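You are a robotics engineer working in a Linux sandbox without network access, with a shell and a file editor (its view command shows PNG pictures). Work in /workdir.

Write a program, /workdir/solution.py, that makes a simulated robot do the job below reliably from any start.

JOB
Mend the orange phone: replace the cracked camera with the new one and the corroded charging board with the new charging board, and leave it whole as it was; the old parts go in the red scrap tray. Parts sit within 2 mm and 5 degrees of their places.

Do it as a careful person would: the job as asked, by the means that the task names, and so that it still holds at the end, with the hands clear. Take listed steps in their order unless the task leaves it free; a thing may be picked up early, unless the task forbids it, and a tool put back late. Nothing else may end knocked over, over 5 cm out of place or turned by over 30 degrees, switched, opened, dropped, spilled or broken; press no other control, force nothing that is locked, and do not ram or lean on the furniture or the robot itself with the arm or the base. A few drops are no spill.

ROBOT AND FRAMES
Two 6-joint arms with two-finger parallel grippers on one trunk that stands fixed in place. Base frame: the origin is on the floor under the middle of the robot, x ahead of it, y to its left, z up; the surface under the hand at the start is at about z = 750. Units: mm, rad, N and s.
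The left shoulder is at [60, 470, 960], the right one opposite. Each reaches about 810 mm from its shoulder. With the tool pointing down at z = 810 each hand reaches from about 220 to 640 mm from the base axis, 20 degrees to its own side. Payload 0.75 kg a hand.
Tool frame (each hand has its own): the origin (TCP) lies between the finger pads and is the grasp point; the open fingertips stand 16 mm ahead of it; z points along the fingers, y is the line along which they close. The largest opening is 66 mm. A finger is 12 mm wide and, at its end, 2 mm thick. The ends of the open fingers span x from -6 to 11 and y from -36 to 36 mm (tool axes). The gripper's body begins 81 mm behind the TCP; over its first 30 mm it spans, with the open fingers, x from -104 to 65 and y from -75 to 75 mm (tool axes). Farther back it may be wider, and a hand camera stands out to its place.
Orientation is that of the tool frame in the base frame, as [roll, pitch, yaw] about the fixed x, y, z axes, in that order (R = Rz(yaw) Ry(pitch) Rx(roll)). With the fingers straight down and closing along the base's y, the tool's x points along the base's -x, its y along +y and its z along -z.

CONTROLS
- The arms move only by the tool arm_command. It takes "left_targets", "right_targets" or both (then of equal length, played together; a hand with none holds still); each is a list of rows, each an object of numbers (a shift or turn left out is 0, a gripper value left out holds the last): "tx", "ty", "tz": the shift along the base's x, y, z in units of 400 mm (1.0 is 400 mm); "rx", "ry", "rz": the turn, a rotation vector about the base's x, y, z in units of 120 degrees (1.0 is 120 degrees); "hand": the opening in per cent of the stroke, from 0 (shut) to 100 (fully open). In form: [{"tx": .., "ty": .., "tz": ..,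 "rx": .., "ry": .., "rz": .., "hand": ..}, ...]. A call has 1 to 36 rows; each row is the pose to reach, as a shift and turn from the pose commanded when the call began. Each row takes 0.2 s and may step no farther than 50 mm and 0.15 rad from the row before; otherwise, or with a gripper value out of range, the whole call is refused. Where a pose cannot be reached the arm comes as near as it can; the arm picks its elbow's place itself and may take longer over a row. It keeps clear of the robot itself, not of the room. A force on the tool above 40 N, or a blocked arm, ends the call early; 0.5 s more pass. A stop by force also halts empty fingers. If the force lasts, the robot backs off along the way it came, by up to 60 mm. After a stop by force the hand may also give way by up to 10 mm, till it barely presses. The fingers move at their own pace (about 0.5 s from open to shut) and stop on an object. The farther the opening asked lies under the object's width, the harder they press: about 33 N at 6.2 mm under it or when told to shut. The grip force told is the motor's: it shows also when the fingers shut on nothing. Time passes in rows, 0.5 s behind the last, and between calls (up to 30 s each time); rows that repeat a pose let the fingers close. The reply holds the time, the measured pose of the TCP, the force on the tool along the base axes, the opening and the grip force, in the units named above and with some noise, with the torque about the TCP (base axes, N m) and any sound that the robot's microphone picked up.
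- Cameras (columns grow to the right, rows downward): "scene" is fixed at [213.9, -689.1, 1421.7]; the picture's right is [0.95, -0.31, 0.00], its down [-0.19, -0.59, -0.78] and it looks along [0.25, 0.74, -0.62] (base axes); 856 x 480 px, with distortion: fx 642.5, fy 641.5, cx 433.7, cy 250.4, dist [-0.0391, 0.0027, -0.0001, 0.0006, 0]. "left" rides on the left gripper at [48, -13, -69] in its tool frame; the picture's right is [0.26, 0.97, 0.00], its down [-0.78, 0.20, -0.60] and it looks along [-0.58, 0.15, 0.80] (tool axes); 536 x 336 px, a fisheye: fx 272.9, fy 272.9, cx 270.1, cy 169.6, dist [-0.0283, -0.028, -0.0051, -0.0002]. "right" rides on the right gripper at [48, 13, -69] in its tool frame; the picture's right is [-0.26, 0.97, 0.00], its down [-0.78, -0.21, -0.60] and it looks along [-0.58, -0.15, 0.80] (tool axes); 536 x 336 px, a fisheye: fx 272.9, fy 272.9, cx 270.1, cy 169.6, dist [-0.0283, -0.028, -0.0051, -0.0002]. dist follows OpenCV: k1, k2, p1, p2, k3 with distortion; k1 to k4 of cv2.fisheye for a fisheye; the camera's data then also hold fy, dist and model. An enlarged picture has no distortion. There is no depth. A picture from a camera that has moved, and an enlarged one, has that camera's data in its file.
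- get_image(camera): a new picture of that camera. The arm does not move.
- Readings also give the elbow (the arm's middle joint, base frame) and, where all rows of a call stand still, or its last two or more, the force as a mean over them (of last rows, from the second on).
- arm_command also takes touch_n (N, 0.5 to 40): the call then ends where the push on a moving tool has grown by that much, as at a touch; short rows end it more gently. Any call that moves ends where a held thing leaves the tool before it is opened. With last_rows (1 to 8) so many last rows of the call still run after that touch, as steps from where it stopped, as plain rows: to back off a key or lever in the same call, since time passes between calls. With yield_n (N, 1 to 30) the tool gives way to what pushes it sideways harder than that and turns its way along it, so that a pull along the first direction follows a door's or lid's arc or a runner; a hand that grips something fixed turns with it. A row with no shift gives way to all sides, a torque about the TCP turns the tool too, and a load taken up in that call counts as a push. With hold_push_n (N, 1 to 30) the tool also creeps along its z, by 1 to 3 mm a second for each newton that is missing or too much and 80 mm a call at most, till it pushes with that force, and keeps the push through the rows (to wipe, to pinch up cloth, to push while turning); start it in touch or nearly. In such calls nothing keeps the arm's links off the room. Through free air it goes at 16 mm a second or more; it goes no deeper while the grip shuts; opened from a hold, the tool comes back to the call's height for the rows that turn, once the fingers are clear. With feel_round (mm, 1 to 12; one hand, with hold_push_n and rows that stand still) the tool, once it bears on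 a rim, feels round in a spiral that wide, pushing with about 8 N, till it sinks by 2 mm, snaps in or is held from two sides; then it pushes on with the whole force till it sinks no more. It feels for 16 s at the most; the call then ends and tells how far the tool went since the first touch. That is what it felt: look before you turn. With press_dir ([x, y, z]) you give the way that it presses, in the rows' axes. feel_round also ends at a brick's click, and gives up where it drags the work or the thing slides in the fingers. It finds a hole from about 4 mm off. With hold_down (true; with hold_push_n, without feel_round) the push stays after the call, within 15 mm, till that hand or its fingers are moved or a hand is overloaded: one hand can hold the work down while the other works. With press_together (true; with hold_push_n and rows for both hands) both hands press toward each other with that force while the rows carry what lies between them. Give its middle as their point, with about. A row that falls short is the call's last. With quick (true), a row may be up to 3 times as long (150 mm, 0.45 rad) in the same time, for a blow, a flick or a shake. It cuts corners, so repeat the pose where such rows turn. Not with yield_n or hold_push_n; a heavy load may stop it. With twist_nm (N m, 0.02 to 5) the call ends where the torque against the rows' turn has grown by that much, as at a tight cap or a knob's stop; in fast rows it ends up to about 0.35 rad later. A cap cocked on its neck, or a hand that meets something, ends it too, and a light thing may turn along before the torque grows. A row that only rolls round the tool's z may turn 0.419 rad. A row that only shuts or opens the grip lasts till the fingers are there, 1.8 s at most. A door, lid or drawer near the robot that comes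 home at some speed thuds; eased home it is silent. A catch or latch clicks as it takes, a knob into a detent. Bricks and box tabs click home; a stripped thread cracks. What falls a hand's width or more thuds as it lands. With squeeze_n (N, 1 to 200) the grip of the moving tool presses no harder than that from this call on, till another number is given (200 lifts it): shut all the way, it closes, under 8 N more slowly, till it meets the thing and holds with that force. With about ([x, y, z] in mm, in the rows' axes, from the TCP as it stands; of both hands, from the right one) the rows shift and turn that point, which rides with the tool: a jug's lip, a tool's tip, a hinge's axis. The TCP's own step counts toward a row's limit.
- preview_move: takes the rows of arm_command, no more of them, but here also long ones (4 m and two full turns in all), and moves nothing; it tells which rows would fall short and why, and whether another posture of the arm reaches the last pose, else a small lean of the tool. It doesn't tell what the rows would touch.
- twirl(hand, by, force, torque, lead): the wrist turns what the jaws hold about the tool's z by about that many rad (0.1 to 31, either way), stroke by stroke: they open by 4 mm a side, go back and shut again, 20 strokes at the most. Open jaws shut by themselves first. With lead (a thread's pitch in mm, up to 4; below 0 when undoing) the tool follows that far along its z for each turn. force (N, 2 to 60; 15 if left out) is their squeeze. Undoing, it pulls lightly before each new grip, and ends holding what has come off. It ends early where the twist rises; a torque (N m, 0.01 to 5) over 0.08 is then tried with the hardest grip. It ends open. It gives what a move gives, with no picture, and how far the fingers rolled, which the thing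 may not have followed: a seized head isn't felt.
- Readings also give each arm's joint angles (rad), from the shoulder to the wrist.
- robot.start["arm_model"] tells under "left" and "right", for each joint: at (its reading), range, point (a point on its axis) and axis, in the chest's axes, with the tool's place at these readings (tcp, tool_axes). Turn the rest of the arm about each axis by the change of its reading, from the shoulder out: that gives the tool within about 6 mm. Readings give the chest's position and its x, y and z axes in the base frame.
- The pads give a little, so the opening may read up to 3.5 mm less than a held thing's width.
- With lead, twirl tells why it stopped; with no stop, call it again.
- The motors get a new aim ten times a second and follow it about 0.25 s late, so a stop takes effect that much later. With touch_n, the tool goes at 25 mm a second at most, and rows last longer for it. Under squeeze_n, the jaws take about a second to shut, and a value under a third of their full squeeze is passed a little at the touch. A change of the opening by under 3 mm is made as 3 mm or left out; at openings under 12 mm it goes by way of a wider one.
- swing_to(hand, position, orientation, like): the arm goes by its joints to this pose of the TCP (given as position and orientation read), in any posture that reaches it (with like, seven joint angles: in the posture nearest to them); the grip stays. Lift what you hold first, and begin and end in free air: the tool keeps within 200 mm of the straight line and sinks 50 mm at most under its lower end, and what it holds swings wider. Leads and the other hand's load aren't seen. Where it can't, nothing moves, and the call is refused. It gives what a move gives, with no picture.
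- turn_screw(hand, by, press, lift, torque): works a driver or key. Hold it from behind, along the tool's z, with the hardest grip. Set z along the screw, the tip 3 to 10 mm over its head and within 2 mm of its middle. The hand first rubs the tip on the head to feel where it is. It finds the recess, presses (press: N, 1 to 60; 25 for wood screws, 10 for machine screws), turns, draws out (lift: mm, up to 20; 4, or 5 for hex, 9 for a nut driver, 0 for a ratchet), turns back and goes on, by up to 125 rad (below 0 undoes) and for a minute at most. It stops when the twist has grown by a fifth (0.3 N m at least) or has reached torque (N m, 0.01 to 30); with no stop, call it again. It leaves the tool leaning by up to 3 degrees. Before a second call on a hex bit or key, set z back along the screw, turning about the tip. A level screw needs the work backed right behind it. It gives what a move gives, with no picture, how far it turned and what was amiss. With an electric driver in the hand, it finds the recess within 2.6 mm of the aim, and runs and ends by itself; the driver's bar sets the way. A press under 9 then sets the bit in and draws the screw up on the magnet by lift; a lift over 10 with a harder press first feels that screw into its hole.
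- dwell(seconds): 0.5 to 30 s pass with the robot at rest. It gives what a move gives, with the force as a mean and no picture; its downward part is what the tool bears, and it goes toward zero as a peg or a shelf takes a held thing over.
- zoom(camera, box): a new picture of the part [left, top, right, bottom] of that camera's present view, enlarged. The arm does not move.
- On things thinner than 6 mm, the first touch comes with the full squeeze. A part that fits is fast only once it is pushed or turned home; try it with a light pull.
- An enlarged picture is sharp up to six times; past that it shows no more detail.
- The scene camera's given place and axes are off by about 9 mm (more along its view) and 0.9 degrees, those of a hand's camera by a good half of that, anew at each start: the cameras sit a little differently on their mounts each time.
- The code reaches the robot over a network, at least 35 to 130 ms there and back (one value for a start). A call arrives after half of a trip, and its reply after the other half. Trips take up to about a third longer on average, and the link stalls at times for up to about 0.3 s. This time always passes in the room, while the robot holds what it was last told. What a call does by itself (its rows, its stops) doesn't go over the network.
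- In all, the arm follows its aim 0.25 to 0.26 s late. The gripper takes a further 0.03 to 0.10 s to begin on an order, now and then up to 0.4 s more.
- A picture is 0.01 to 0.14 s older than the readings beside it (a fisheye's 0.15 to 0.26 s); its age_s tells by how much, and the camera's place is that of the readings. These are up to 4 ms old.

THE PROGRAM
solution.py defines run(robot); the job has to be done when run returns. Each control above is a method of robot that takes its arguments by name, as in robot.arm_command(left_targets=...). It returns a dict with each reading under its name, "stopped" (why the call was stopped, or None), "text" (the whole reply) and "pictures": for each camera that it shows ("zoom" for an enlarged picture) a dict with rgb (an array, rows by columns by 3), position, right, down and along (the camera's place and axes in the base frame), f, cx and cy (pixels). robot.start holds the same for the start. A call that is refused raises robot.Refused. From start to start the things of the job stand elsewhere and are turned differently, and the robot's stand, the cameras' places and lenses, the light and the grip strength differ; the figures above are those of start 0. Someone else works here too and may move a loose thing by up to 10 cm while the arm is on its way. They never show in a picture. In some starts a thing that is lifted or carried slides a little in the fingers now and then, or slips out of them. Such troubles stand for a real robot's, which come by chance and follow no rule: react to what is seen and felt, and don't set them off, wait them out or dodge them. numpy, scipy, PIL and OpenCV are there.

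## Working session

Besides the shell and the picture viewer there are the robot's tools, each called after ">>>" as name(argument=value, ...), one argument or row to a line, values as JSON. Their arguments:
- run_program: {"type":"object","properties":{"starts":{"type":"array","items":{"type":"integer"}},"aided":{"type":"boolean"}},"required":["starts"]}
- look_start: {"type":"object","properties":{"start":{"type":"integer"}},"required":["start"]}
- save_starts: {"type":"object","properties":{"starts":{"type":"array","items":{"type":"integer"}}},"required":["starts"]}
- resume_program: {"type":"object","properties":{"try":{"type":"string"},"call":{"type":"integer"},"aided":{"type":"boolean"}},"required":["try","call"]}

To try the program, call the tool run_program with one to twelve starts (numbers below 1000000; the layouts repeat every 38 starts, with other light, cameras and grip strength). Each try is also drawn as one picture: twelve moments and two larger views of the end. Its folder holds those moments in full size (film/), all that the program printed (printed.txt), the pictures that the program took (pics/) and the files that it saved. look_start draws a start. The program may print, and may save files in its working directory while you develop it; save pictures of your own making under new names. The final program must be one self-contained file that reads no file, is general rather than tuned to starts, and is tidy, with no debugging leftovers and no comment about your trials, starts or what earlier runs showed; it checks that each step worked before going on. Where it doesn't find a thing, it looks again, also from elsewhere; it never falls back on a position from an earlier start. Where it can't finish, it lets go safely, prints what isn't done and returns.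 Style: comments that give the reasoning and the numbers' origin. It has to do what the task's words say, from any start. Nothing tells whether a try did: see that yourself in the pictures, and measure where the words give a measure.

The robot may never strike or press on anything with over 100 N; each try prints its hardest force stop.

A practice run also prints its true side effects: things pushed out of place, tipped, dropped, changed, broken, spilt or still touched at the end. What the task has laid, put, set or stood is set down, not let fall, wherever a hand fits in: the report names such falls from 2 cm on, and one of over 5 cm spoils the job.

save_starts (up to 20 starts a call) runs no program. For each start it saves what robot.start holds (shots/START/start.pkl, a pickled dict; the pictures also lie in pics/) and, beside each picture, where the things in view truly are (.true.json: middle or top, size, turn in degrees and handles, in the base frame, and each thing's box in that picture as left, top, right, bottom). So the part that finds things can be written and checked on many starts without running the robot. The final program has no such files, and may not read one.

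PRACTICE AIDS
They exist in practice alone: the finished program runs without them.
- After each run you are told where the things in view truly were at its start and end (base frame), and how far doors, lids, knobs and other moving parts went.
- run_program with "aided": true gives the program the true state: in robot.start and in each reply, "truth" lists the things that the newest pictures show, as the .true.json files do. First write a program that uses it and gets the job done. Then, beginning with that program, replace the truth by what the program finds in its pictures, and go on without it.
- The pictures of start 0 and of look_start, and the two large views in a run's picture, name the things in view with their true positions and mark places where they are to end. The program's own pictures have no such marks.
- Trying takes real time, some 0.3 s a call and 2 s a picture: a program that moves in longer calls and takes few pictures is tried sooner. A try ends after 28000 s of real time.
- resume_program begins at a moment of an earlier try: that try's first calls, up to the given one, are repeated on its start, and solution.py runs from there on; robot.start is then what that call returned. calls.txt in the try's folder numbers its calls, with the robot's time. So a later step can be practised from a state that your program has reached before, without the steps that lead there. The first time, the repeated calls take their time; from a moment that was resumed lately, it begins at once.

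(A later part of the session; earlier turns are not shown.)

```bash
cd /workdir && cat src/a_head.py src/c_vision.py src/c_wshapes.py
```

```text
"""Mend the orange phone."""
import cv2
import numpy as np
from scipy.optimize import least_squares
from scipy.spatial import ConvexHull
from scipy.spatial.transform import Rotation


class Trouble(Exception):
    """A step did not work and could not be put right."""


# ---------------------------------------------------------------- poses

inv = np.linalg.inv
norm = np.linalg.norm
DEG = np.pi / 180
DOWN = np.diag([-1.0, 1.0, -1.0])  # tool axes with the fingers straight down


def rot(vector):
    return cv2.Rodrigues(np.array(vector, float))[0]


def rotvec(matrix):
    return Rotation.from_matrix(matrix[:3, :3]).as_rotvec()


def pose(place=(0, 0, 0), axes=np.eye(3)):
    matrix = np.eye(4)
    matrix[:3, :3], matrix[:3, 3] = axes, place
    return matrix


def flat(x, y, z, yaw=0.0):
    return pose((x, y, z), rot((0, 0, yaw)))


def small(six):
    """The pose for a shift and a rotation vector."""
    return pose(six[:3], rot(six[3:]))


def six(matrix):
    return np.r_[matrix[:3, 3], rotvec(matrix)]


def gap(goal, now):
    """Shift and turn from one pose to another, in the axes that both are given in."""
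    return np.r_[goal[:3, 3] - now[:3, 3], rotvec(goal[:3, :3] @ now[:3, :3].T)]


def shifted(start, by):
    """The pose moved by a shift (and a turn about its own origin)."""
    by = np.r_[by, 0, 0, 0][:6]
    return pose(start[:3, 3] + by[:3], rot(by[3:]) @ start[:3, :3])


def carry(matrix, points):
    return np.asarray(points, float) @ matrix[:3, :3].T + matrix[:3, 3]


def yaw_of(matrix):
    return np.arctan2(matrix[1, 0], matrix[0, 0])


def tilt_of(matrix):
    return np.arccos(np.clip(matrix[2, 2], -1, 1))


def unit(vectors):
    return vectors / np.maximum(norm(vectors, axis=-1, keepdims=True), 1e-9)


def spread(mm, degrees):
    """Standard deviations of a pose: one or three values each for shift and turn."""
    return np.r_[np.broadcast_to(mm, 3), np.broadcast_to(degrees, 3) * DEG].astype(float)


def note(*what):  #DEV
    pass  #DEV


# ---------------------------------------------------------------- vision

def tone(rgb):
    """Colours on a scale on which an edge is about as strong in shade as in light."""
    return np.log(np.asarray(rgb, np.float32) + 25)


class View:
    """An enlarged picture (a pinhole view) and, once it is known, the camera's pose."""

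    def __init__(self, picture):
        self.rgb = np.ascontiguousarray(picture["rgb"])
        self.f = picture["f"]
        self.centre = np.array([picture["cx"], picture["cy"]])
        axes = np.c_[picture["right"], picture["down"], picture["along"]]
        self.pose = pose(picture["position"], Rotation.from_matrix(axes).as_matrix())
        self.soft = cv2.GaussianBlur(self.rgb.astype(np.float32), (0, 0), 0.8)

    def pixels(self, points):
        """Project points that are given in the camera's frame."""
        return self.centre + self.f * points[..., :2] / np.maximum(points[..., 2:], 1e-3)

    def rays(self, pixels):
        return np.concatenate([(pixels - self.centre) / self.f, np.ones_like(pixels[..., :1])], -1)

    def inside(self, pixels, margin):
        return ((pixels > margin) & (pixels < np.array(self.rgb.shape[1::-1]) - 1 - margin)).all(-1)

    def sample(self, pixels):
        pixels = pixels.astype(np.float32)
        return cv2.remap(self.soft, pixels[..., 0], pixels[..., 1], cv2.INTER_CUBIC,
                         borderMode=cv2.BORDER_REPLICATE)

    def on_plane(self, pixels, z):
        """Where the rays through these pixels meet the level plane at z."""
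        rays = self.rays(pixels) @ self.pose[:3, :3].T
        return self.pose[:3, 3] + rays * (z - self.pose[2, 3]) / np.minimum(rays[..., 2:], -1e-3)

    def from_above(self, middle, half, z, step):
        """The picture laid out on the plane at z: colours, points and where it is valid."""
        x, y = np.meshgrid(*(m + np.arange(-h, h + step / 2, step) for m, h in zip(middle, half)))
        points = np.stack([x, y, np.full_like(x, z)], -1)
        pixels = self.pixels(carry(inv(self.pose), points))
        return self.sample(pixels), points, self.inside(pixels, 1)


class Edges:
    """Points on edges, with each edge's direction and the step in tone across it.

    The step is the tone to the right of the direction, as the camera sees it, less the tone to
    its left. Zero stands for a step of any kind, NaN for a thin light line.
    """

    def __init__(self, points=(), along=(), step=()):
        self.points, self.along, self.step = (np.reshape(a, (-1, 3)) for a in (points, along, step))

    @classmethod
    def line(cls, start, end, step, pitch, trim=0.4):
        start, end = np.array(start, float), np.array(end, float)
        length = norm(end - start)
        count = max(1, int(round((length - 2 * trim) / pitch)))
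        trim = min(trim, length / 2)
        places = trim + (np.arange(count) + 0.5) / count * (length - 2 * trim)
        along = unit(end - start)
        return cls(start + places[:, None] * along, np.tile(along, (count, 1)), np.tile(step, (count, 1)))

    @classmethod
    def join(cls, many):
        many = [cls()] + list(many)
        return cls(*(np.vstack([getattr(e, name) for e in many]) for name in ("points", "along", "step")))

    def moved(self, matrix):
        return Edges(carry(matrix, self.points), self.along @ matrix[:3, :3].T, self.step)

    def only(self, chosen):
        return Edges(self.points[chosen], self.along[chosen], self.step[chosen])

    def __len__(self):
        return len(self.points)


PROFILE_STEP = 0.5  # px between the samples of a profile across an edge


def edge_profiles(view, to_camera, edges, reach):
    """Look across each edge in the picture.

    Returns how well each offset up to reach (px) matches the edge, from 0 to 1, how the edge
    would move across itself with a small change of pose, and the raw response for exact peaks.
    """
    points = carry(to_camera, edges.points)
    pixels = view.pixels(points)
    along = unit(view.pixels(points + 0.01 * edges.along @ to_camera[:3, :3].T) - pixels)
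    across = np.c_[-along[:, 1], along[:, 0]]
    offsets = np.arange(-reach - 2, reach + 2.1, PROFILE_STEP)
    line = pixels[:, None] + offsets[None, :, None] * across[:, None]
    colour = sum(view.sample(line + k * along[:, None]) for k in (-1.5, 0, 1.5)) / 3
    # The edge lies where the colour itself changes fastest; brightness only scales that.
    slope = (colour[:, 5:-3] - colour[:, 3:-5]) / (colour.mean(2, keepdims=True)[:, 4:-4] + 25)
    change = tone(colour[:, 8:]) - tone(colour[:, :-8])
    wanted = unit(np.nan_to_num(edges.step))[:, None]
    known = wanted.any(2)
    agrees = np.where(known, (unit(change) * wanted).sum(2), 0.8)
    response = norm(colour[:, 5:-3] - colour[:, 3:-5], axis=2) * (agrees > 0.2)
    strength = norm(slope, axis=2) * np.clip(agrees, 0, 1) ** 2
    strength = strength ** 2 / (strength ** 2 + 0.06 ** 2)  # grain gives steps of about 0.02
    thin = np.isnan(edges.step[:, 0])
    grey = tone(colour[thin, :, :2].mean(2))
    response[thin] = 2 * grey[:, 4:-4] - grey[:, 8:] - grey[:, :-8]
    flanks = np.clip(grey[:, 4:-4] - np.maximum(grey[:, 8:], grey[:, :-8]), 0, None)
    strength[thin] = flanks ** 2 / (flanks ** 2 + 0.015 ** 2)  # the grid is only 10 % lighter
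    strength *= view.inside(line[:, 4:-4], 2)
    slide = np.c_[across, -(across * points[:, :2]).sum(1) / points[:, 2]] * view.f / points[:, 2:]
    return strength, response, slide, pixels


def fit_edges(sightings, sigma, start=np.eye(4), search=True):
    """Find the pose X that lays model edges on the pictures.

    Each sighting is (view, A, edges), where A @ X takes the edges into that camera's frame.
    X is expected within sigma of no change at all. Returns X, the share of the edge points
    that were found and the standard deviations of X.
    """
    sightings = [s for s in sightings if len(s[2])]
    if not sightings:
        return start, 0.0, sigma
    found = start.copy()

    def look(reach):
        parts = []
        for view, ahead, edges in sightings:
            strength, response, slide, pixels = edge_profiles(view, ahead @ found, edges, reach)
            slide = slide @ ahead[:3, :3]
            jacobian = np.c_[slide, np.cross(carry(found, edges.points), slide)]
            parts.append((strength, response, jacobian, np.isnan(edges.step[:, 0]), pixels))
        strength, response, jacobian, thin, pixels = map(np.concatenate, zip(*parts))
        peak = np.zeros(response.shape, bool)
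        peak[:, 1:-1] = (response[:, 1:-1] > response[:, :-2]) & (response[:, 1:-1] >= response[:, 2:])
        return strength * peak, response, jacobian, thin, pixels

    wander = np.percentile(norm(look(1)[2] * sigma, axis=1), 80)  # px
    if search and wander > 1.5:
        reach = int(min(60, 3 * wander + 3))
        strength, _, jacobian, _, _ = look(reach)
        found = small(best_shift(strength, jacobian, sigma, wander)) @ found
    for width in (3, 2, 1.5, 1, 1, 0.8):
        reach = int(2 * width + 2)
        strength, response, jacobian, thin, pixels = look(reach)
        offsets = np.arange(strength.shape[1]) * PROFILE_STEP - reach
        best = np.clip((strength / (1 + (offsets / (1.5 * width)) ** 2)).argmax(1), 1, len(offsets) - 2)
        rows = np.arange(len(best))
        before, top, after = (response[rows, best + k] for k in (-1, 0, 1))
        miss = offsets[best] + PROFILE_STEP * np.clip(
            0.5 * (after - before) / np.maximum(2 * top - before - after, 1e-6), -1, 1)
        step = np.zeros(6)
        for _ in range(4):
            left = miss - jacobian @ step
            # Neighbouring points share their errors, so each counts as if it were good to 1 px;
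            # the grid is printed to 0.15 mm only and counts less still.
            weight = strength[rows, best] / (1 + (left / width) ** 2) ** 2 * np.where(thin, 0.3, 1)
            normal = jacobian.T @ (jacobian * weight[:, None]) + np.diag(sigma ** -2.0)
            step = np.linalg.solve(normal, jacobian.T @ (weight * miss) - six(found) / sigma ** 2)
        found = small(step) @ found
    hit = (strength[rows, best] > 0.3) & (abs(left) < 1.2)
    note("fit", sightings, pixels, hit, left)  #DEV
    return found, hit.mean(), np.sqrt(np.diag(inv(normal)))


def best_shift(strength, jacobian, sigma, wander):
    """The small change of pose that most edge points vote for, sought from coarse to fine."""
    chance = np.random.default_rng(0)
    keep = chance.permutation(len(strength))[:400]
    strength, jacobian = strength[keep].astype(np.float32), jacobian[keep]
    middle = strength.shape[1] // 2
    rows = np.arange(len(strength))
    tries = np.vstack([np.zeros(6), chance.normal(size=(3000, 6)) * sigma * 1.3])
    blur = max(wander / 3, 1.5)
    while True:
        radius = int(2 * blur / PROFILE_STEP)
        padded = np.pad(strength, ((0, 0), (radius, radius)))
        votes = np.max([padded[:, k:k + strength.shape[1]] / (1 + ((k - radius) * PROFILE_STEP / blur) ** 2)
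                        for k in range(2 * radius + 1)], 0)
        votes -= votes.mean(1, keepdims=True)  # a point among many edges tells little
        shape = np.linalg.cholesky(inv(jacobian.T @ jacobian / len(rows) / blur ** 2 * 8 + np.diag(sigma ** -2.0)))
        for _ in range(3):
            places = np.clip(np.rint(tries @ jacobian.T / PROFILE_STEP).astype(int) + middle, 0, 2 * middle)
            score = votes[rows, places].mean(1) - 0.004 * ((tries / sigma) ** 2).sum(1)
            best = tries[np.argsort(-score)[:40]]
            tries = np.vstack([best, np.repeat(best, 25, 0) + chance.normal(size=(1000, 6)) @ shape.T])
        if blur <= 1.5:
            return best[0]
        blur = max(blur / 2, 1.5)


def is_mat(rgb):
    red, green, blue = np.moveaxis(rgb + 4.0, -1, 0)
    return (blue > 1.18 * red) & (green > 1.12 * red) & (green > 0.62 * blue) & (blue > 50)


def grid_points(view):
    """Points on the mat's light lines: pixels, the direction across the line, and weights."""
    mat = cv2.erode(is_mat(view.soft).astype(np.uint8), np.ones((7, 7), np.uint8)) > 0
    if mat.sum() < 5000:
        return None
    grey = cv2.GaussianBlur(tone(view.rgb[..., :2].mean(2)), (0, 0), 1.3)
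    gx, gy = (cv2.Sobel(grey, cv2.CV_32F, *order) / 8 for order in ((1, 0), (0, 1)))
    xx, yy, xy = (cv2.Sobel(grey, cv2.CV_32F, *order) / 4 for order in ((2, 0), (0, 2), (1, 1)))
    ridge = np.maximum(np.hypot((xx - yy) / 2, xy) - (xx + yy) / 2, 0) * mat
    angle = np.arctan2(*(cv2.GaussianBlur(-a * ridge, (0, 0), 3) for a in (2 * xy, xx - yy))) / 2
    nx, ny = np.cos(angle), np.sin(angle)
    bend = -(xx * nx * nx + 2 * xy * nx * ny + yy * ny * ny)
    offset = (gx * nx + gy * ny) / np.maximum(bend, 1e-9)
    grain = 1.48 * np.median(abs(bend[mat]))
    on = mat & (bend > 2.5 * grain) & (abs(offset) < 0.55)
    across = np.c_[nx[on], ny[on]]
    return np.argwhere(on)[:, ::-1] + offset[on, None] * across, across, np.minimum(bend[on] / grain, 8) / 8


def pose_over_grid(view, guess):
    """The camera's pose over the mat, up to whole squares, from a guess within some 15 degrees.

    The lines' directions give the camera's axes, their spacing its height, their phase its place.
    """
    lines = grid_points(view)
    if lines is None or len(lines[0]) < 500:
        return None
    pixels, across, weight = lines
    rays = view.rays(pixels)
    planes = unit(np.cross(rays, np.c_[-across[:, 1], across[:, 0], 0 * weight]))
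    axes, rows = guess[:3, :3], np.arange(len(rays))
    for width in (0.3, 0.2, 0.15, 0.1, 0.07, 0.05, 0.04, 0.03, 0.03, 0.02, 0.02):
        normals = planes @ axes.T
        runs = (abs(normals[:, 1]) < abs(normals[:, 0])).astype(int)  # 0: along x, 1: along y
        miss = normals[rows, runs]
        jacobian = np.cross(normals, np.eye(3)[runs])
        trust = weight / (1 + (miss / width) ** 2) ** 2
        axes = rot(-np.linalg.solve(jacobian.T @ (jacobian * trust[:, None]) + 1e-3 * np.eye(3),
                                    jacobian.T @ (trust * miss))) @ axes
    rays = rays @ axes.T
    trust = trust * (rays[:, 2] < -0.45)
    place = (rays[:, :2] / -np.minimum(rays[:, 2:], -0.1))[rows, 1 - runs]
    heights = guess[2, 3] * np.exp(np.arange(-0.25, 0.25, 0.002))
    waves = trust * np.exp(2j * np.pi * heights[:, None] * place / GRID)
    sums = np.stack([waves[:, runs == k].sum(1) for k in (1, 0)], 1)
    best = abs(sums).sum(1).argmax()
    if abs(sums[best]).sum() < 0.5 * trust.sum():
        return None
    return pose([*(-np.angle(sums[best]) / (2 * np.pi) * GRID), heights[best]], axes)


# ---------------------------------------------------------------- solid models

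def ring(x0, x1, y0, y1, z, radius=0.0):
    """The corners of a level rectangle, rounded by the radius."""
    if not radius:
        return np.array([(x1, y1, z), (x0, y1, z), (x0, y0, z), (x1, y0, z)], float)
    centres = ring(x0 + radius, x1 - radius, y0 + radius, y1 - radius, z)
    angles = (np.arange(4)[:, None] + np.linspace(0, 1, 5)) * np.pi / 2
    corners = (centres[:, None] + radius * np.stack([np.cos(angles), np.sin(angles), 0 * angles], -1)).reshape(-1, 3)
    return corners[norm(corners - np.roll(corners, 1, 0), axis=1) > 1e-6]


def block(x, y, z, colour, radius=0.0):
    """An upright block between these bounds."""
    return ring(*x, *y, z[0], radius), ring(*x, *y, z[1], radius), colour


def disc(x, y, radius, z, colour):
    return block((x - radius, x + radius), (y - radius, y + radius), z, colour, radius)


class Shape:
    """A rigid thing made of convex blocks, each a lower ring, an upper ring and a colour.

    A block without a colour only hides what lies behind it. The first blocks, as many as are
    called blunt, have no edges sharp enough to measure by.
    """

    def __init__(self, name, *blocks, blunt=0, pitch=1.0):
        self.name = name
        planes, colours, edges = [], [], []
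        for low, high, colour in blocks:
            planes.append(np.unique(ConvexHull(np.vstack([low, high])).equations.round(6), axis=0))
            colours += [colour or (np.nan,) * 3] * len(planes[-1])
            if colour is None or len(planes) <= blunt:
                continue
            lines = [line for rim in (low, high) for line in zip(rim, np.roll(rim, 1, 0))]
            if len(low) == 4:
                lines += zip(low, high)
            edges += [Edges.line(a, b, (0, 0, 0), pitch) for a, b in lines if norm(a - b) > 0.5]
        self.ends = np.cumsum([len(p) for p in planes])
        self.planes, self.colours, self.edges = np.vstack(planes), np.array(colours, float), Edges.join(edges)
        self.corners = np.vstack([rim for b in blocks for rim in b[:2]])

    def cast(self, origin, rays):
        """How far along each ray this thing is met, and on which of its planes."""
        toward = rays @ self.planes[:, :3].T
        toward[toward == 0] = 1e-12
        meets = -(self.planes[:, :3] @ origin + self.planes[:, 3]) / toward
        entries, exits = np.where(toward < 0, meets, -np.inf), np.where(toward > 0, meets, np.inf)
        depth, plane = np.full(len(rays), np.inf), np.zeros(len(rays), int)
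        for first, end in zip([0, *self.ends], self.ends):
            entry = entries[:, first:end].max(1)
            nearer = (entry > 0) & (entry < exits[:, first:end].min(1)) & (entry < depth)
            depth[nearer], plane[nearer] = entry[nearer], first + entries[nearer, first:end].argmax(1)
        return depth, plane


def cast(view, scene, pixels):
    """What the models (shape, pose) put at these pixels: depth, colour and the face's normal."""
    rays = view.rays(pixels) @ view.pose[:3, :3].T
    depth = view.pose[2, 3] / np.maximum(-rays[:, 2], 1e-3)
    colour, normal = np.tile(MAT, (len(rays), 1)).astype(float), np.tile([0.0, 0, 1], (len(rays), 1))
    for shape, place in scene:
        corners = carry(inv(view.pose) @ place, shape.corners)
        outline = view.pixels(corners)
        near = np.flatnonzero(((pixels > outline.min(0)) & (pixels < outline.max(0))).all(1) | (corners[:, 2].min() < 1))
        meets, plane = shape.cast(carry(inv(place), view.pose[:3, 3]), rays[near] @ place[:3, :3])
        nearer = meets < depth[near]
        near, plane = near[nearer], plane[nearer]
        depth[near], colour[near] = meets[nearer], shape.colours[plane]
        normal[near] = shape.planes[plane, :3] @ place[:3, :3].T
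    return depth, colour, normal


def seen_edges(view, scene, edges):
    """Of these edges (station's frame), those that show in the view, with their steps in tone."""
    points = carry(inv(view.pose), edges.points)
    pixels = view.pixels(points)
    chosen = view.inside(pixels, 5) & (points[:, 2] > 20)
    edges, points, pixels = edges.only(chosen), points[chosen], pixels[chosen]
    along = unit(view.pixels(points + 0.01 * edges.along @ view.pose[:3, :3]) - pixels)
    across = np.c_[-along[:, 1], along[:, 0]]
    depth, colour, normal = (a.reshape(3, len(edges), *a.shape[1:]) for a in
                             cast(view, scene, np.vstack([pixels - 1.5 * across, pixels, pixels + 1.5 * across])))
    chosen = (depth[1] > points[:, 2] - 0.15) & np.isfinite(colour).all((0, 2))
    thin = np.isnan(edges.step[:, 0])
    # Side faces get about half the light of top faces, but that varies; so a step between faces
    # of one colour, or of nearly the same tone, may have either sign.
    shaded = tone(colour * (0.55 + 0.45 * np.clip(normal[..., 2:], 0, 1)))
    step = shaded[2] - shaded[0]
    creased = ((normal[0] * normal[2]).sum(1) < 0.8) & (colour[[0, 2]].max((0, 2)) > 180)  # none shows on dark things
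    chosen &= np.where(thin, (colour == MAT).all((0, 2)), creased | (norm(tone(colour[2]) - tone(colour[0]), axis=1) > 0.15))
    step[creased & (norm(step, axis=1) < 0.6)] = 0
    step[thin] = np.nan
    chosen[thin] &= is_mat(view.sample(pixels[thin][None])[0]) if thin.any() else False
    return Edges(edges.points, edges.along, step).only(chosen)
```

```bash
cd /workdir && cat src/c_xmodel.py src/e_hand.py
```

```text
# ---------------------------------------------------------------- what the things look like

GRID = 25.0  # the mat's squares
GRID_PHASE = (-2.5, 12.4)
STROKE = 66.0
TIP = 16.0  # the fingertips' place along the tool's z
MAT, ORANGE, DARK, GREY = (90, 160, 205), (255, 130, 55), (35, 35, 38), (95, 95, 95)
RED, WHITE, STEEL, GREEN = (215, 55, 45), (235, 230, 225), (190, 180, 165), (45, 85, 60)
BLUE, COPPER, YELLOW = (35, 75, 170), (215, 125, 35), (235, 200, 70)


def finger_edges(opening):
    """The fingers' outline as the hand camera sees it: tip, far side and back, by triangulation."""
    edges = []
    for side in (-1, 1):
        def point(x, y, z):
            return x, side * (opening / 2 + y), z
        lines = [(point(8.16, 0, TIP), point(-1.94, 0, TIP)),
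                 (point(-1.94, 0, TIP), point(-14.73, 3.55, -20)),
                 (point(12.69, 15.1, -10), point(8.16, 1.28, TIP))]
        edges += [Edges.line(*line[::-side], (-1, -1, -1), pitch) for line, pitch in zip(lines, (0.4, 1.0, 1.0))]
    return Edges.join(edges)


def finger_shape(opening):
    """What the fingers hide, with a little to spare."""
    blocks = []
    for side in (-1, 1):
        low, high = ring(-2.6, 8.9, -0.6, 2.2, TIP + 0.6), ring(-29.5, 23, 6.5, 45, -58)
        blocks.append([(rim + [0, opening / 2, 0]) * [1, side, 1] for rim in (low, high)] + [None])
    return Shape("fingers", *blocks)


def grid_edges(middle, half):
    lines = []
    for k in (0, 1):
        first = GRID_PHASE[k] + GRID * np.ceil((middle[k] - half - GRID_PHASE[k]) / GRID)
        for place in np.arange(first, middle[k] + half, GRID):
            ends = np.array([[place, middle[1 - k] - half, 0], [place, middle[1 - k] + half, 0]])
            lines.append(Edges.line(*(ends[:, [1, 0, 2]] if k else ends), [np.nan] * 3, 4.0))
    return Edges.join(lines)


def mirrored(*blocks, axis=1):
    flip = np.where(np.arange(3) == axis, -1, 1)
    return blocks + tuple((low * flip, high * flip, colour) for low, high, colour in blocks)


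def label(x, y, z, colour):
    return block(x, y, (z - 0.1, z), colour)


# The phone's parts as they sit in it, measured by triangulation from many hand-camera pictures:
# the origin lies on the mat under the phone's middle, and x points to the camera's end.
HOLDER = Shape("holder", block((-85, 85), (-51, 51), (0, 8), GREY, 6), block((-67, 67), (-32, 32), (31.6, 32.3), DARK, 8),
               *mirrored(*mirrored(block((17, 27), (32.4, 38.2), (31.6, 32), RED), block((17, 27), (32, 39), (8, 29), None),
                                   disc(78, 44, 5, (8, 9), None)), axis=0), blunt=1, pitch=1.5)
CHASSIS = Shape("chassis", block((-65, 65), (-30, 30), (32.8, 32.9), STEEL, 6),
                *mirrored(block((-62.1, -60.6), (8, 24), (33, 33.6), DARK), block((-41.3, -39.8), (8, 24), (33, 33.4), DARK),
                          block((-60.9, -41.8), (24.2, 27), (33, 33.4), DARK), block((-37.7, -36.1), (8, 27), (33, 33.5), DARK),
                          block((26.1, 27.6), (8, 27), (33, 33.4), DARK), block((-30, 20), (27.2, 31), (32.8, 33.2), DARK)),
                *mirrored(block((64.3, 66), (-20, 20), (32.8, 33.2), DARK), axis=0),
                block((30, 62), (-27, 27), (33, 33.4), GREEN), block((44, 59), (-14, 4), (33.4, 34.8), STEEL),
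                block((34, 46), (-25, -16), (33.4, 34.6), STEEL), block((31, 35), (-6, 6), (33.4, 34.2), DARK), pitch=1.5)
CAMERA = Shape("camera", block((45, 57), (11, 23), (33.1, 36.7), STEEL), disc(51, 17, 4.5, (36.7, 37.6), DARK), pitch=0.5)
BOARD = Shape("board", block((-60.5, -41.5), (-24, 24), (33, 33.6), BLUE), block((-52.5, -43.5), (-10, 10), (33.6, 36.5), STEEL),
              block((-61.5, -54.2), (-4.1, 4.1), (33.6, 36.1), STEEL), label((-41.5, 18.4), (-6, 6), 33.1, COPPER))
COVER = Shape("cover", block((28, 64), (-29, 29), (33.1, 37.8), DARK, 1), label((32, 60), (-17, 8), 38, STEEL),
              label((32, 49), (-25, -10), 38, STEEL))
BATTERY = Shape("battery", block((-36, 26), (-27, 27), (33.5, 37.6), DARK, 1.5), label((11.7, 25.1), (-25, 25), 38.1, YELLOW),
                label((-29.1, -21.6), (-21.6, 10), 38.1, WHITE))
SPEAKER = Shape("speaker", block((-63.6, -37.7), (-29, 29), (33.1, 37.8), DARK, 1), label((-58.5, -44.5), (6.1, 24.2), 38, STEEL),
                label((-59.5, -53.5), (-7.8, -3.8), 38, STEEL), label((-59.5, -53.5), (-15.8, -11.8), 38, STEEL))
BACK = Shape("back", block((-67, 67), (-32, 32), (33.1, 39), ORANGE, 8), disc(51, 17, 7, (39.4, 39.55), WHITE),
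             disc(51, 17, 5, (39.55, 39.6), None), disc(55, 4, 2, (39.4, 39.5), WHITE))
SHAPES = {s.name: s for s in (HOLDER, CHASSIS, CAMERA, BOARD, COVER, BATTERY, SPEAKER, BACK)}  #DEV


# ---------------------------------------------------------------- looking with a hand

# Boxes of the hand camera's picture; the fingertips are near column 268, row 105.
WIDE, MIDDLE, CLOSE = [70, 20, 470, 280], [120, 10, 420, 200], [180, 30, 360, 170]


class Hand(Arm):
    def view(self, box):
        view = View(self.robot.zoom(camera=self.side, box=box)["pictures"]["zoom"])
        view.pose = self.tool @ self.mount
        return view

    def calibrate(self):
        """Find where the camera sits on the hand from the outline of the fingers."""
        corner = pose(self.mount[:3, 3])
        ahead = inv(self.mount) @ corner
        sightings = []
        for opening in (40, STROKE):
            self.fingers(opening)
            for box in (WIDE, MIDDLE):
                sightings.append((self.view(box), ahead, finger_edges(self.opening).moved(inv(corner))))
        found, share, error = fit_edges(sightings, spread((6, 4, 5), 0.5))
        self.mount = inv(ahead @ found @ inv(corner))
        note("mount", self.mount[:3, 3], six(found)[3:] / DEG, share, error[:3], error[3:] / DEG)  #DEV
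        return share > 0.6

    def scene(self, things):
        return things + [(finger_shape(self.opening), self.tool)]

    def locate(self, things, boxes=(WIDE,), sigma=(1.5, 0.5), fixed=None):
        """Look, and correct the tool's pose by the mat's grid and the things that stand fast."""
        views = [self.view(box) for box in boxes]
        for attempt in range(2):
            tool, scene = self.tool, self.scene(things)
            edges = Edges.join([grid_edges(tool[:2, 3], 110)] + [shape.edges.moved(place) for shape, place in fixed or things])
            sightings = [(view, inv(self.mount), seen_edges(view, scene, edges).moved(inv(tool))) for view in views]
            found, share, error = fit_edges(sightings, spread(*sigma), search=not attempt)
            note("located", tool[:3, 3], gap(tool @ inv(found), tool)[:3], six(found)[3:] / DEG, round(share, 2), error[:3])  #DEV
            self.rest = gap(tool @ inv(found), self.modelled(self.q, self.errors)[0])
            for view in views:
                view.pose = self.tool @ self.mount
            if norm(found[:3, 3]) < 0.7:
                break
        self.learn(self.tool)
        for view in views:  #DEV
            note("view", view, self.tool, self.opening)  #DEV
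        return views
```

```bash
cd /workdir && cat src/d_arm.py
```

```text
# ---------------------------------------------------------------- arm

JOINTS = [0, 1, 3, 4, 5, 6]  # of the seven readings; the third is no joint
STIFFNESS = np.array([45, 280, 240, 11, 39, 12]) * 1e3  # N mm / rad, from presses on the mat
# A joint moves only while its aim lies outside this band (rad) round it, measured by small steps.
BAND = np.array([5, 12, 9, 14, 3.5, 6]) * 1e-3
SAG = np.array([0, -20, -9, 0, 0, 0]) * 1e-3  # the bands' middles, shifted by the arm's weight
SAG_DRIFT = np.array([2, 20, 15, 10, 8, 2]) * 1e-3  # and their change with each rad of posture
IDLE = np.array([1, 1, 1.5, 3, 1, 5]) * 1e-3  # rad, each worth about half a millimetre
SCATTER = spread(0.5, 0.1)  # by this much the same move ends elsewhere each time
ELBOW_LEAST = 0.5  # rad; the elbow is straight at 0.2, and near that it answers poorly
TABLE = 750.0


class Arm:
    """One arm: its kinematics, what its pictures have taught about them, and exact moves.

    Poses are in the station's frame. The readings are some degrees off, which is modelled by
    offsets of the joints, the base and the hand; what is left at the last look is added as it is.
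    """

    def __init__(self, robot, side):
        self.robot, self.side = robot, side
        model, chest = robot.start["arm_model"][side], np.array(robot.start["chest position"])
        self.zero = np.array(model["at"])[JOINTS]
        self.limits = np.array(model["range"])[JOINTS] + [0.05, -0.05]
        self.limits[2, 0] = ELBOW_LEAST
        self.points = np.array(model["point"])[JOINTS] + chest
        self.axes = unit(np.array(model["axis"])[JOINTS])
        self.home = pose(model["tcp"] + chest, Rotation.from_matrix(np.transpose(model["tool_axes"])).as_matrix())
        self.read(robot.start)
        self.aim = self.q.copy()
        self.slack = np.r_[SAG, BAND]
        self.doubt = np.diag(np.r_[SAG_DRIFT / 2, BAND / 3] ** 2)
        self.base = flat(0, 0, -TABLE)  # the base frame in the station's frame
        self.errors = np.zeros(18)
        self.rest = np.zeros(6)
        self.looks = []
        camera = View(robot.start["pictures"][side]).pose
        self.mount = inv(self.reading) @ camera
        self.heard = []

    # -- kinematics

    def forward(self, q):
        """The tool's pose in the base frame by the readings q, and its Jacobian."""
        motion, points, axes = np.eye(4), [], []
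        for point, axis, angle in zip(self.points, self.axes, q - self.zero):
            points.append(carry(motion, point))
            axes.append(motion[:3, :3] @ axis)
            turn = rot(axis * angle)
            motion = motion @ pose(point - turn @ point, turn)
        tool = motion @ self.home
        return tool, np.vstack([np.cross(axes, tool[:3, 3] - np.array(points)).T, np.transpose(axes)])

    def modelled(self, q, errors):
        tool, jacobian = self.forward(q + errors[:6])
        base = small(errors[6:12]) @ self.base
        return base @ tool @ small(errors[12:]), np.kron(np.eye(2), base[:3, :3]) @ jacobian

    def truly(self, q):
        tool, jacobian = self.modelled(q, self.errors)
        return shifted(tool, self.rest), jacobian

    @property
    def tool(self):
        return self.truly(self.q)[0]

    def solve(self, goal, q=None, model=None):
        """The readings at which the tool is at goal; None if the arm does not reach it."""
        q = np.array(self.q if q is None else q)
        if model is None:
            model, q[2] = self.truly, max(q[2], ELBOW_LEAST)
        scale = np.array([1, 1, 1, 200, 200, 200])
        for _ in range(40):
            tool, jacobian = model(q)
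            miss, jacobian = gap(goal, tool) * scale, jacobian * scale[:, None]
            if norm(miss) < 0.01:
                return q
            step = np.linalg.solve(jacobian.T @ jacobian + np.eye(6), jacobian.T @ miss)
            q += step * min(1, 0.2 / abs(step).max())
        return None

    def reaches(self, goal):
        q = self.solve(goal)
        return q is not None and bool(((q > self.limits[:, 0]) & (q < self.limits[:, 1])).all())

    def learn(self, tool):
        """Take in that the tool is now seen to be at this pose."""
        fresh = all(abs(q - self.q).max() > 0.06 for q, _ in self.looks)
        if fresh:
            self.looks = self.looks[-24:] + [(self.q.copy(), tool)]
            expected = np.r_[np.array([2, 1, 1, 5, 3, 5]) * DEG, spread((15, 15, 5), (0.3, 0.3, 2)), spread(3, 1)]

            def misses(scaled):
                return np.concatenate([gap(seen, self.modelled(q, scaled * expected)[0]) / spread(0.5, 0.15)
                                       for q, seen in self.looks] + [scaled])
            self.errors = least_squares(misses, self.errors / expected, max_nfev=4).x * expected
        self.rest = gap(tool, self.modelled(self.q, self.errors)[0])

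    # -- calls

    def read(self, reply):
        side = self.side
        axes = Rotation.from_euler("xyz", reply[side + "_orientation"]).as_matrix()
        self.reading = pose(reply[side + "_position"], axes)
        # The pose is told ten times as finely as the angles, so they are worked back from it.
        rough = np.array(reply[side + "_joint angles"])[JOINTS]
        q = self.solve(self.reading, rough, self.forward)
        self.q = rough if q is None else q
        self.force = np.array(reply[side + "_wrist_force"])
        self.opening = reply[side + "_opening"]
        self.grip = reply[side + "_finger_force"]

    def swing(self, goal):
        """Go to a pose of the base frame by the joints, after which the aim is known exactly."""
        angles = Rotation.from_matrix(goal[:3, :3]).as_euler("xyz")
        self.read(self.robot.swing_to(hand=self.side, position=goal[:3, 3].tolist(), orientation=angles.tolist()))
        self.aim = self.solve(goal, self.q, self.forward)

    def send(self, aims, opening=None, **options):
        """Play one row for each of these aims (joint angles). False if the call was cut short."""
        for first in range(0, len(aims), 36):
            start, rows = self.forward(self.aim)[0], []
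            for aim in aims[first:first + 36]:
                change = gap(self.forward(aim)[0], start) / spread(400, 120)
                rows.append(dict(zip(("tx", "ty", "tz", "rx", "ry", "rz"), change.tolist())))
                if opening is not None:
                    rows[-1]["hand"] = float(np.clip(100 * opening / STROKE, 0, 100))
            reply = self.robot.arm_command(**{self.side + "_targets": rows}, **options)
            self.read(reply)
            self.aim = aim.copy()
            self.heard.append(reply["text"])
            if reply["stopped"] or "out of reach" in reply["text"]:
                note("stopped", reply["stopped"], reply["text"])  #DEV
                self.aim = self.q + self.lead(0)
                return False
        return True

    def fingers(self, opening, **options):
        self.send([self.aim] * 3, opening, **options)

    # -- exact moves

    def lead(self, way):
        """How far the aims must lie from the joints for these to move this way (-1, 0 or 1 each)."""
        return self.slack[:6] + way * self.slack[6:]

    def follow(self, path, opening=None, free=True, least=IDLE):
        """Go along these readings, with each joint's aim leading it by its friction band."""
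        before, aims = self.q.copy(), []
        last = ([before] + path)[-2]
        path = path[:-1] + [path[-1] + share * (last - path[-1]) for share in (0.35, 0.12, 0)]  # ease in
        idle = np.ptp([before] + path, axis=0) < least  # such a joint is best left where it sticks
        way, run = np.zeros(6), np.zeros(6)
        for last, q in zip([before] + path, path):
            run = np.where((q - last) * run < 0, 0, run) + (q - last) * ~idle
            way = np.sign(run)
            if not aims:
                aims.append(last + self.lead(way))  # take up the slack first, so that the path is straight
            aims.append(q + self.lead(way))
        if not self.send(aims + [aims[-1]], opening):
            return False
        self.doubt[:6, :6] += np.diag((SAG_DRIFT * abs(path[-1] - before).max()) ** 2)
        if free:  # a Kalman step on the bands, from the joints that have surely moved
            moved = abs(run) > 0.006
            to_joints = inv(self.forward(self.q)[1])[moved] * SCATTER
            seen = np.c_[np.eye(6), np.diag(way)][moved]
            gain = self.doubt @ seen.T @ inv(seen @ self.doubt @ seen.T + to_joints @ to_joints.T + 2e-6 * np.eye(moved.sum()))
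            self.slack = self.slack + gain @ (path[-1] - self.q)[moved]
            self.doubt = self.doubt - gain @ seen @ self.doubt
        note("follow", path[-1] - before, path[-1] - self.q, self.slack)  #DEV
        return True

    def path(self, goals, pace):
        path, now, q = [], self.tool, self.q
        for goal in goals:
            change = gap(goal, now)
            count = int(np.ceil(max(norm(change[:3]) / pace, norm(change[3:]) / 0.08, 1)))
            for k in range(1, count + 1):
                q = self.solve(shifted(now, change * k / count), q)
                if q is None or q[2] < ELBOW_LEAST - 0.15:
                    raise Trouble("a place is out of the arm's reach")
                path.append(q)
            now = goal
        return path

    def move(self, *goals, pace=25.0, opening=None, free=True):
        """Go along straight lines through these poses, pace mm a row."""
        return self.follow(self.path(goals, pace), opening, free)

    def settle(self, goal, within, tries=8):
        """Nudge the joints till the tool is within these bounds (mm, rad) of the goal.

        Every joint that is moved misses a little, so as few as will do are moved.
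        """
        for attempt in range(tries + 1):
            tool, jacobian = self.truly(self.q)
            miss, jacobian = gap(goal, tool) / within, jacobian / within[:, None]
            if abs(miss).max() < 1 or attempt == tries:
                note("settle", attempt, miss * within)  #DEV
                return abs(miss).max() < 1
            scatter = inv(self.forward(self.q)[1]) * SCATTER
            options = []
            for pattern in range(1, 64):
                chosen = [j for j in range(6) if pattern >> j & 1]
                step = np.zeros(6)
                step[chosen] = np.linalg.lstsq(jacobian[:, chosen], miss, rcond=None)[0]
                cost = norm(miss - jacobian @ step) ** 2 + norm(jacobian[:, chosen] @ scatter[chosen]) ** 2
                options.append((cost, pattern, step))
            if not self.follow([self.q + min(options)[2]], least=1e-4):
                return False

    def bear(self, force, point=(0, 0, 0), at=None, rows=4, opening=None):
        """Push with this force (N) through a point of the tool, by the joints' known stiffness."""
        q = self.q if at is None else at
        tool, jacobian = self.truly(q)
        torque = jacobian.T @ np.r_[force, np.cross(tool[:3, :3] @ point, force)]
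        aim = q + torque / STIFFNESS + self.lead(np.clip(torque / STIFFNESS / self.slack[6:], -1, 1))
        return self.send([self.aim + (aim - self.aim) * min(1, k / rows) for k in range(1, rows + 3)], opening)
```

```bash
cd /workdir && cat dev/harness.py dev/common.py dev/build.py dev/x4.py dev/off.py
```

```text
# ---- development harness
import pickle, time, sys, traceback, io, base64, zlib
np.set_printoptions(precision=2, suppress=True, linewidth=200)
LOG = []; OUT = open('out.txt', 'w'); CALLS = [0]; T0 = time.time()
class Rec:
    def __init__(s, robot): s._r = robot; s.start = robot.start; s.Refused = robot.Refused; LOG.append(('start', {}, robot.start))
    def __getattr__(s, n):
        if n.startswith('__'): raise AttributeError(n)
        f = getattr(s._r, n)
        def g(**kw):
            r = f(**kw); CALLS[0] += 1
            k = dict(r)
            if k.get('pictures'):
                k['pictures'] = {c: dict(p, rgb=cv2.imencode('.png', p['rgb'])[1].tobytes()) for c, p in k['pictures'].items()}
                r['pictures'][list(r['pictures'])[0]]['call'] = CALLS[0]
            LOG.append((n, kw, k))
            extra = [l for l in r.get('text', '').split('\n') if n not in ('zoom', 'get_image') and not l.startswith(('left_', 'right_', 'chest', 'clock', 'right joints', 'left joints'))]
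            if extra or r.get('stopped'): say('   TEXT', r.get('stopped'), extra)
            return r
        return g
def say(*a): print('[%d]' % CALLS[0], *a, file=OUT, flush=True)
_View = View.__init__
def _vinit(s, picture): _View(s, picture); s.call = picture.get('call', 0)
View.__init__ = _vinit
def note(kind, *a):
    if kind == 'fit':
        LOG.append(('fit', [(v.call, len(e)) for v, _, e in a[0]], (a[1].astype(np.float32), a[2], a[3].astype(np.float32))))
    elif kind == 'follow': LOG.append(('follow', CALLS[0], a))
    elif kind == 'settle': LOG.append(('settle', CALLS[0], a)); say('      settle', a[0], a[1][:3], a[1][3:] / DEG)
    elif kind == 'view': LOG.append(('view', a[0].call, a[0].pose.copy(), *a[1:]))
    elif kind == 'stopped': say('   STOPPED', a[0])
    elif kind == 'checkpoint': checkpoint(*a)
    else: say(kind, *a)
class _P(pickle.Pickler):
    def persistent_id(s, o): return 'robot' if isinstance(o, Rec) else None
def checkpoint(job, name):
    def plain(o):
        if isinstance(o, Rec): return ('@robot',)
        if isinstance(o, View): return None
        if type(o).__name__ in ('Arm', 'Hand', 'Job', 'Part'): return ('@obj', type(o).__name__, id(o), {k: plain(v) for k, v in vars(o).items()} if id(o) not in seen and not seen.add(id(o)) else None)
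        if type(o).__name__ in ('Shape',): return ('@shape', o.name)
        if isinstance(o, dict): return {k: plain(v) for k, v in o.items()}
        if isinstance(o, list): return [plain(v) for v in o]
        return o
    seen = set()
    pickle.dump(plain(job), open('ck_%d.pkl' % CALLS[0], 'wb')); say('CHECKPOINT', name)
def restore(blob, robot):
    made = {}
    def build(o):
        if isinstance(o, tuple) and o and isinstance(o[0], str):
            if o[0] == '@robot': return robot
            if o[0] == '@shape': return SHAPES[o[1]]
            if o[0] == '@obj':
                if o[2] not in made: made[o[2]] = object.__new__(globals()[o[1]])
                if o[3] is not None: vars(made[o[2]]).update({k: build(v) for k, v in o[3].items()})
                return made[o[2]]
        if isinstance(o, dict): return {k: build(v) for k, v in o.items()}
        if isinstance(o, list): return [build(v) for v in o]
        return o
    return build(pickle.loads(zlib.decompress(base64.b64decode(blob))))
def run(robot):
    robot = Rec(robot)
    try: experiment(robot)
    except Exception as e:
        say(traceback.format_exc()); print('EXC', repr(e))
    finally:
        pickle.dump([e for e in LOG], open('log.pkl', 'wb')); say('real time %.0f' % (time.time() - T0))
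I4=np.eye(4)
def tr(r,name):
    return [(np.array(t['centre'])-C0,t['size'],t['yaw'],t['tilt'],t['foot_top_z']) for t in r.get('truth',[]) if t['name']==name]
def begin(robot):
    global C0
    L=Hand(robot,'left'); A=Hand(robot,'right')
    L.swing(pose((300,300,1050),DOWN))
    A.swing(pose((400,-220,900),DOWN))
    A.calibrate()
    c=[t for t in robot.start['truth'] if t['name']=='phone back'][0]['centre']; C0=np.array([c[0],c[1],750.])
    A.base=flat(-c[0],-c[1],-750); PH=np.array(GRID_PHASE)
    v=A.view(WIDE); p=pose_over_grid(v,v.pose); p[:2,3]+=PH; p[:2,3]+=np.round((v.pose[:2,3]-p[:2,3])/25)*25
    A.learn(p@inv(A.mount))
    return L,A
def at(x,y,z,lean=0,yaw=0,roll=0):
    """tool pose with the middle of the fingertips at x,y,z"""
    R=rot((0,0,yaw*DEG))@rot((0,-lean*DEG,0))@rot((roll*DEG,0,0))@DOWN
    return pose(np.array([x,y,z])-R@[3.1,0,TIP],R)
def tip(A): return carry(A.tool,[3.1,0,TIP])
def rep(A,tag=''): say(tag,'tip',tip(A),'rv',gap(A.tool,pose(axes=DOWN))[3:]/DEG,'F',A.force,'open',A.opening,A.grip)
TOL=spread((.6,.4,.8),(.8,.8,.6))
def truth(name):
    for e in LOG[::-1]:
        if e[0] in ('zoom','get_image') and isinstance(e[2],dict):
            t=tr(e[2],name)
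            if t: return t[0]
def survey(A,T,tag,poses,boxes=(WIDE,MIDDLE)):
    say('SURVEY',tag); A.fingers(66)
    for p in poses:
        try: A.move(p)
        except Trouble: say('unreachable'); continue
        A.locate(T,boxes,sigma=(3,1))
def take(A,T,name,width,tz,off=(0,0),top=None):
    A.move(at(0,0,75)); A.locate(T,sigma=(3,1)); c,size,yaw,tilt,_=truth(name); say('TAKE',name,c,yaw,tilt)
    x,y=c[:2]+off; yaw+=90
    A.move(at(x,y,50,yaw=yaw),opening=min(66,width+6)); A.locate(T,sigma=(3,1))
    for k in range(4):
        A.move(at(x,y,42,yaw=yaw)); A.settle(at(x,y,42,yaw=yaw),TOL); rep(A,'above')
        A.move(at(x,y,tz,yaw=yaw),pace=2,free=False); rep(A,'down')
        if tip(A)[2]<tz+1: break
        A.move(at(x,y,tz-1,yaw=yaw),pace=2,free=False); rep(A,'down')
        if tip(A)[2]<tz+1: break
    A.locate(T,(WIDE,MIDDLE)); rep(A,'before grip')
    A.fingers(0); rep(A,'grip'); A.locate(T,(WIDE,MIDDLE))
    q=A.q.copy(); z=tip(A)[2]
    for f in (2,4,6,9,12,16,20):
        A.bear(np.array([0,0,f]),at=q,rows=2); rep(A,'pull %d'%f)
        if tip(A)[2]>z+3: break
    A.move(at(x,y,60,yaw=yaw),pace=10); rep(A,'up'); A.locate(T,(WIDE,MIDDLE)); say(truth(name))
def lay(A,T,name,x,y,width):
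    A.move(at(x,y,60),at(x,y,15)); A.locate(T,sigma=(3,1)); c=truth(name)
    A.move(at(x,y,max(0.3,tip(A)[2]-(c[4][0]-750)-.5)),pace=3,free=False); rep(A,'lower')
    A.fingers(min(66,width+8)); A.move(at(x,y,60)); A.locate(T,sigma=(3,1)); say(truth(name))
def measure(views,shape,place,scene,sigma,centre=None,search=True):
    centre=pose(shape.corners.mean(0) if centre is None else centre)
    for k in range(2):
        S=[(v,inv(v.pose)@place@centre,seen_edges(v,scene+[(shape,place)],shape.edges.moved(place)).moved(inv(place@centre))) for v in views]
        X,share,err=fit_edges(S,sigma,search=search and not k); place=place@centre@X@inv(centre)
    return place,share,err
def off(place,g): return np.r_[carry(place,g)-g,rotvec(place)/DEG]
def heard(A):
    h=[l[7:] for t in A.heard for l in t.split('\n') if l.startswith('heard')]; A.heard=[]; return h
"""build.py final | build.py EXPERIMENT.py [checkpoint.pkl]"""
import sys,glob,re,base64,zlib
src=''.join(open(f).read() for f in sorted(glob.glob('/workdir/src/*.py')))
if sys.argv[1]=='final':
    out='\n'.join(l for l in src.split('\n') if not l.endswith('#DEV')); out=re.sub(r'\n{4,}','\n\n\n',out)
else:
    out=src.replace('def run(robot):','def main(robot):')+open('/workdir/dev/harness.py').read()+open('/workdir/dev/common.py').read()+open(sys.argv[1]).read()
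    if len(sys.argv)>2:
        out+='\nSTATE=%r\nCALLS[0]=%s\n'%(base64.b64encode(zlib.compress(open(sys.argv[2],'rb').read())),re.search(r'ck_(\d+)',sys.argv[2]).group(1))
open('/workdir/solution.py','w').write(out); open('/workdir/dev/lib.py','w').write(src)
compile(out,'solution.py','exec')
SETS={450:[(0,0,0),(1,0,0),(0,1,0),(-2,0,0),(0,-2,0),(0,0,3)],500:[(0,0,0),(-1,-1,0),(1.5,0,0),(0,1.5,0),(3,0,0),(0,0,-1.5)]}
def experiment(robot):
    L,A=begin(robot)
    T=[(HOLDER,I4),(BACK,I4)]
    A.move(pose((-20,-40,120),DOWN)); A.locate(T,sigma=(6,1.5))
    A.move(pose((0,0,95),DOWN)); A.locate(T,sigma=(3,1))
    stack=[CAMERA,BOARD,COVER,SPEAKER,BATTERY,BACK]
    for shape,g,w,spot in ((BACK,(0,0,35.3),64,(0,-115)),(BATTERY,(-5,0,34.6),54,(-120,-115)),(SPEAKER,(-51,0,34.6),58,(-130,-20)),(COVER,(46,0,34.6),58,(110,-115)),(CAMERA,(51,17,34.2),12,(-130,40)),(BOARD,(-48,0,34.2),20,(-20,-180))):
        g=np.array(g,float); say('=====',shape.name); stack.remove(shape)
        F=[(HOLDER,I4),(CHASSIS,I4)]; T=F+[(s,I4) for s in stack]
        lean=8 if C0[0]+g[0]>520 else 0
        A.move(at(*g[:2],70,lean)); place=I4
        A.fingers(min(66,w+7))
        A.move(at(*g[:2],48,lean)); V=A.locate(T+[(shape,I4)],(WIDE,MIDDLE),sigma=(2,.7))
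        place,sh,err=measure(V,shape,I4,A.scene(T),spread(1,1.5),g); say('found',off(place,g),sh)
        c=carry(place,g); yaw=yaw_of(place)/DEG
        for k in range(4):
            A.move(at(*c[:2],42,lean,yaw)); A.settle(at(*c[:2],42,lean,yaw),TOL)
            A.move(at(*c,lean,yaw),pace=2,free=False); rep(A,'down')
            if tip(A)[2]<c[2]+1: break
        A.fingers(0); rep(A,'grip')
        def look():
            V=A.locate(T+[(shape,A.tool@hold)],(WIDE,MIDDLE),fixed=T)
            p,sh,err=measure(V,shape,A.tool@hold,A.scene(T),spread((1.5,.7,1),(1.5,2,1.5)),g); say('   part',off(p,g),round(sh,2)); return inv(A.tool)@p
        def pull():
            q=A.q.copy(); z=tip(A)[2]
            for f in (2,3,4,6,9,12,16,20):
                A.bear(np.array([0,0,f]),at=q,rows=2); h=heard(A)
                if h or tip(A)[2]>z+2.5: say('   pull',f,h,tip(A)); break
        hold=inv(A.tool)@place; hold=look(); pull()
        for dx,dy,da in SETS[C0[0]]:
            want=pose(g)@flat(dx,dy,0,da*DEG)@pose(-g)
            A.move(shifted(want,(0,0,7))@inv(hold),pace=4); hold=look()
            goal=want@inv(hold)
            A.move(shifted(goal,(0,0,4))); A.settle(shifted(goal,(0,0,4)),TOL); heard(A)
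            A.move(goal,pace=1.5,free=False); say('TRY',(dx,dy,da),off(A.tool@hold,g),A.force,heard(A))
            q=A.q.copy()
            for f in (2,4,7,10,15,22):
                A.bear(np.array([0,0,-f]),(3.1,0,TIP),at=q,rows=2); h=heard(A); say('   press',f,off(A.tool@hold,g),A.force,h)
                if h: break
            A.bear(np.zeros(3),rows=2); hold=look(); pull()
        A.move(at(*g[:2],60,lean),pace=8)
        if shape is BOARD: break
        A.move(at(*spot,60,lean),at(*spot,15,lean)); A.move(at(*spot,g[2]-33,lean),pace=3,free=False); A.fingers(min(66,w+8)); A.move(at(*spot,60,lean))
import sys,pickle; sys.path.insert(0,'/workdir/dev')
from lib import *
np.set_printoptions(precision=2,suppress=True,linewidth=200)
class Run:
    def __init__(s,name,first=0):
        s.L=pickle.load(open(f'/workdir/runs/{name}/log.pkl','rb')); s.views={}; s.replies={}; n=first
        for e in s.L:
            if e[0] in('fit','follow','settle','start'): continue
            if e[0]=='view':
                if e[1] in s.views: v=s.views[e[1]]; v.pose=e[2]; v.known=True; v.extra=e[3:]
                continue
            n+=1; s.replies[n]=e
            for c,p in (e[2].get('pictures') or {}).items():
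                v=View(dict(p,rgb=cv2.imdecode(np.frombuffer(p['rgb'],np.uint8),1))); v.call=n; v.known=False; v.truth=e[2].get('truth'); s.views[n]=v
def bgr(v): return np.ascontiguousarray(v.rgb[:,:,::-1])
def rect(v,x0,x1,y0,y1,z,k,ticks=5,gain=1):
    X,Y=np.meshgrid(np.arange(x0,x1,1/k),np.arange(y1,y0,-1/k)); uv=v.pixels(carry(inv(v.pose),np.stack([X,Y,np.full_like(X,z)],-1))).astype(np.float32)
    im=cv2.remap(bgr(v),uv[...,0],uv[...,1],cv2.INTER_CUBIC)
    if gain!=1: im=(255*(im/255)**(1/gain)).astype(np.uint8)
    if ticks:
        for x in np.arange(np.ceil(x0/ticks)*ticks,x1,ticks):
            u=int(round((x-x0)*k)); cv2.line(im,(u,0),(u,6),(0,255,255)); cv2.putText(im,'%g'%x,(u-8,16),0,.36,(0,255,255))
            for y in np.arange(np.ceil(y0/ticks)*ticks,y1,ticks): cv2.circle(im,(u,int(round((y1-y)*k))),1,(255,0,255),-1)
        for y in np.arange(np.ceil(y0/ticks)*ticks,y1,ticks):
            w=int(round((y1-y)*k)); cv2.line(im,(0,w),(6,w),(0,255,255)); cv2.putText(im,'%g'%y,(8,w+3),0,.36,(0,255,255))
    cv2.putText(im,'#%s z=%g'%(v.call,z),(30,im.shape[0]-6),0,.45,(0,255,0))
    return im
def sheet(ims,cols,out='/workdir/pics/t.png',scale=1):
    h=max(i.shape[0] for i in ims); w=max(i.shape[1] for i in ims)
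    ims=[cv2.copyMakeBorder(i,0,h-i.shape[0],0,w-i.shape[1],0) for i in ims]
    while len(ims)%cols: ims.append(np.zeros_like(ims[0]))
    im=np.vstack([np.hstack(ims[i:i+cols]) for i in range(0,len(ims),cols)])
    if scale!=1: im=cv2.resize(im,None,fx=scale,fy=scale,interpolation=cv2.INTER_AREA if scale<1 else cv2.INTER_CUBIC)
    cv2.imwrite(out,im)
def lab(v,gain=1):
    im=bgr(v)
    if gain!=1: im=(255*(im/255)**(1/gain)).astype(np.uint8)
    cv2.putText(im,'#%s'%v.call,(4,14),0,.5,(0,255,0)); return im
```

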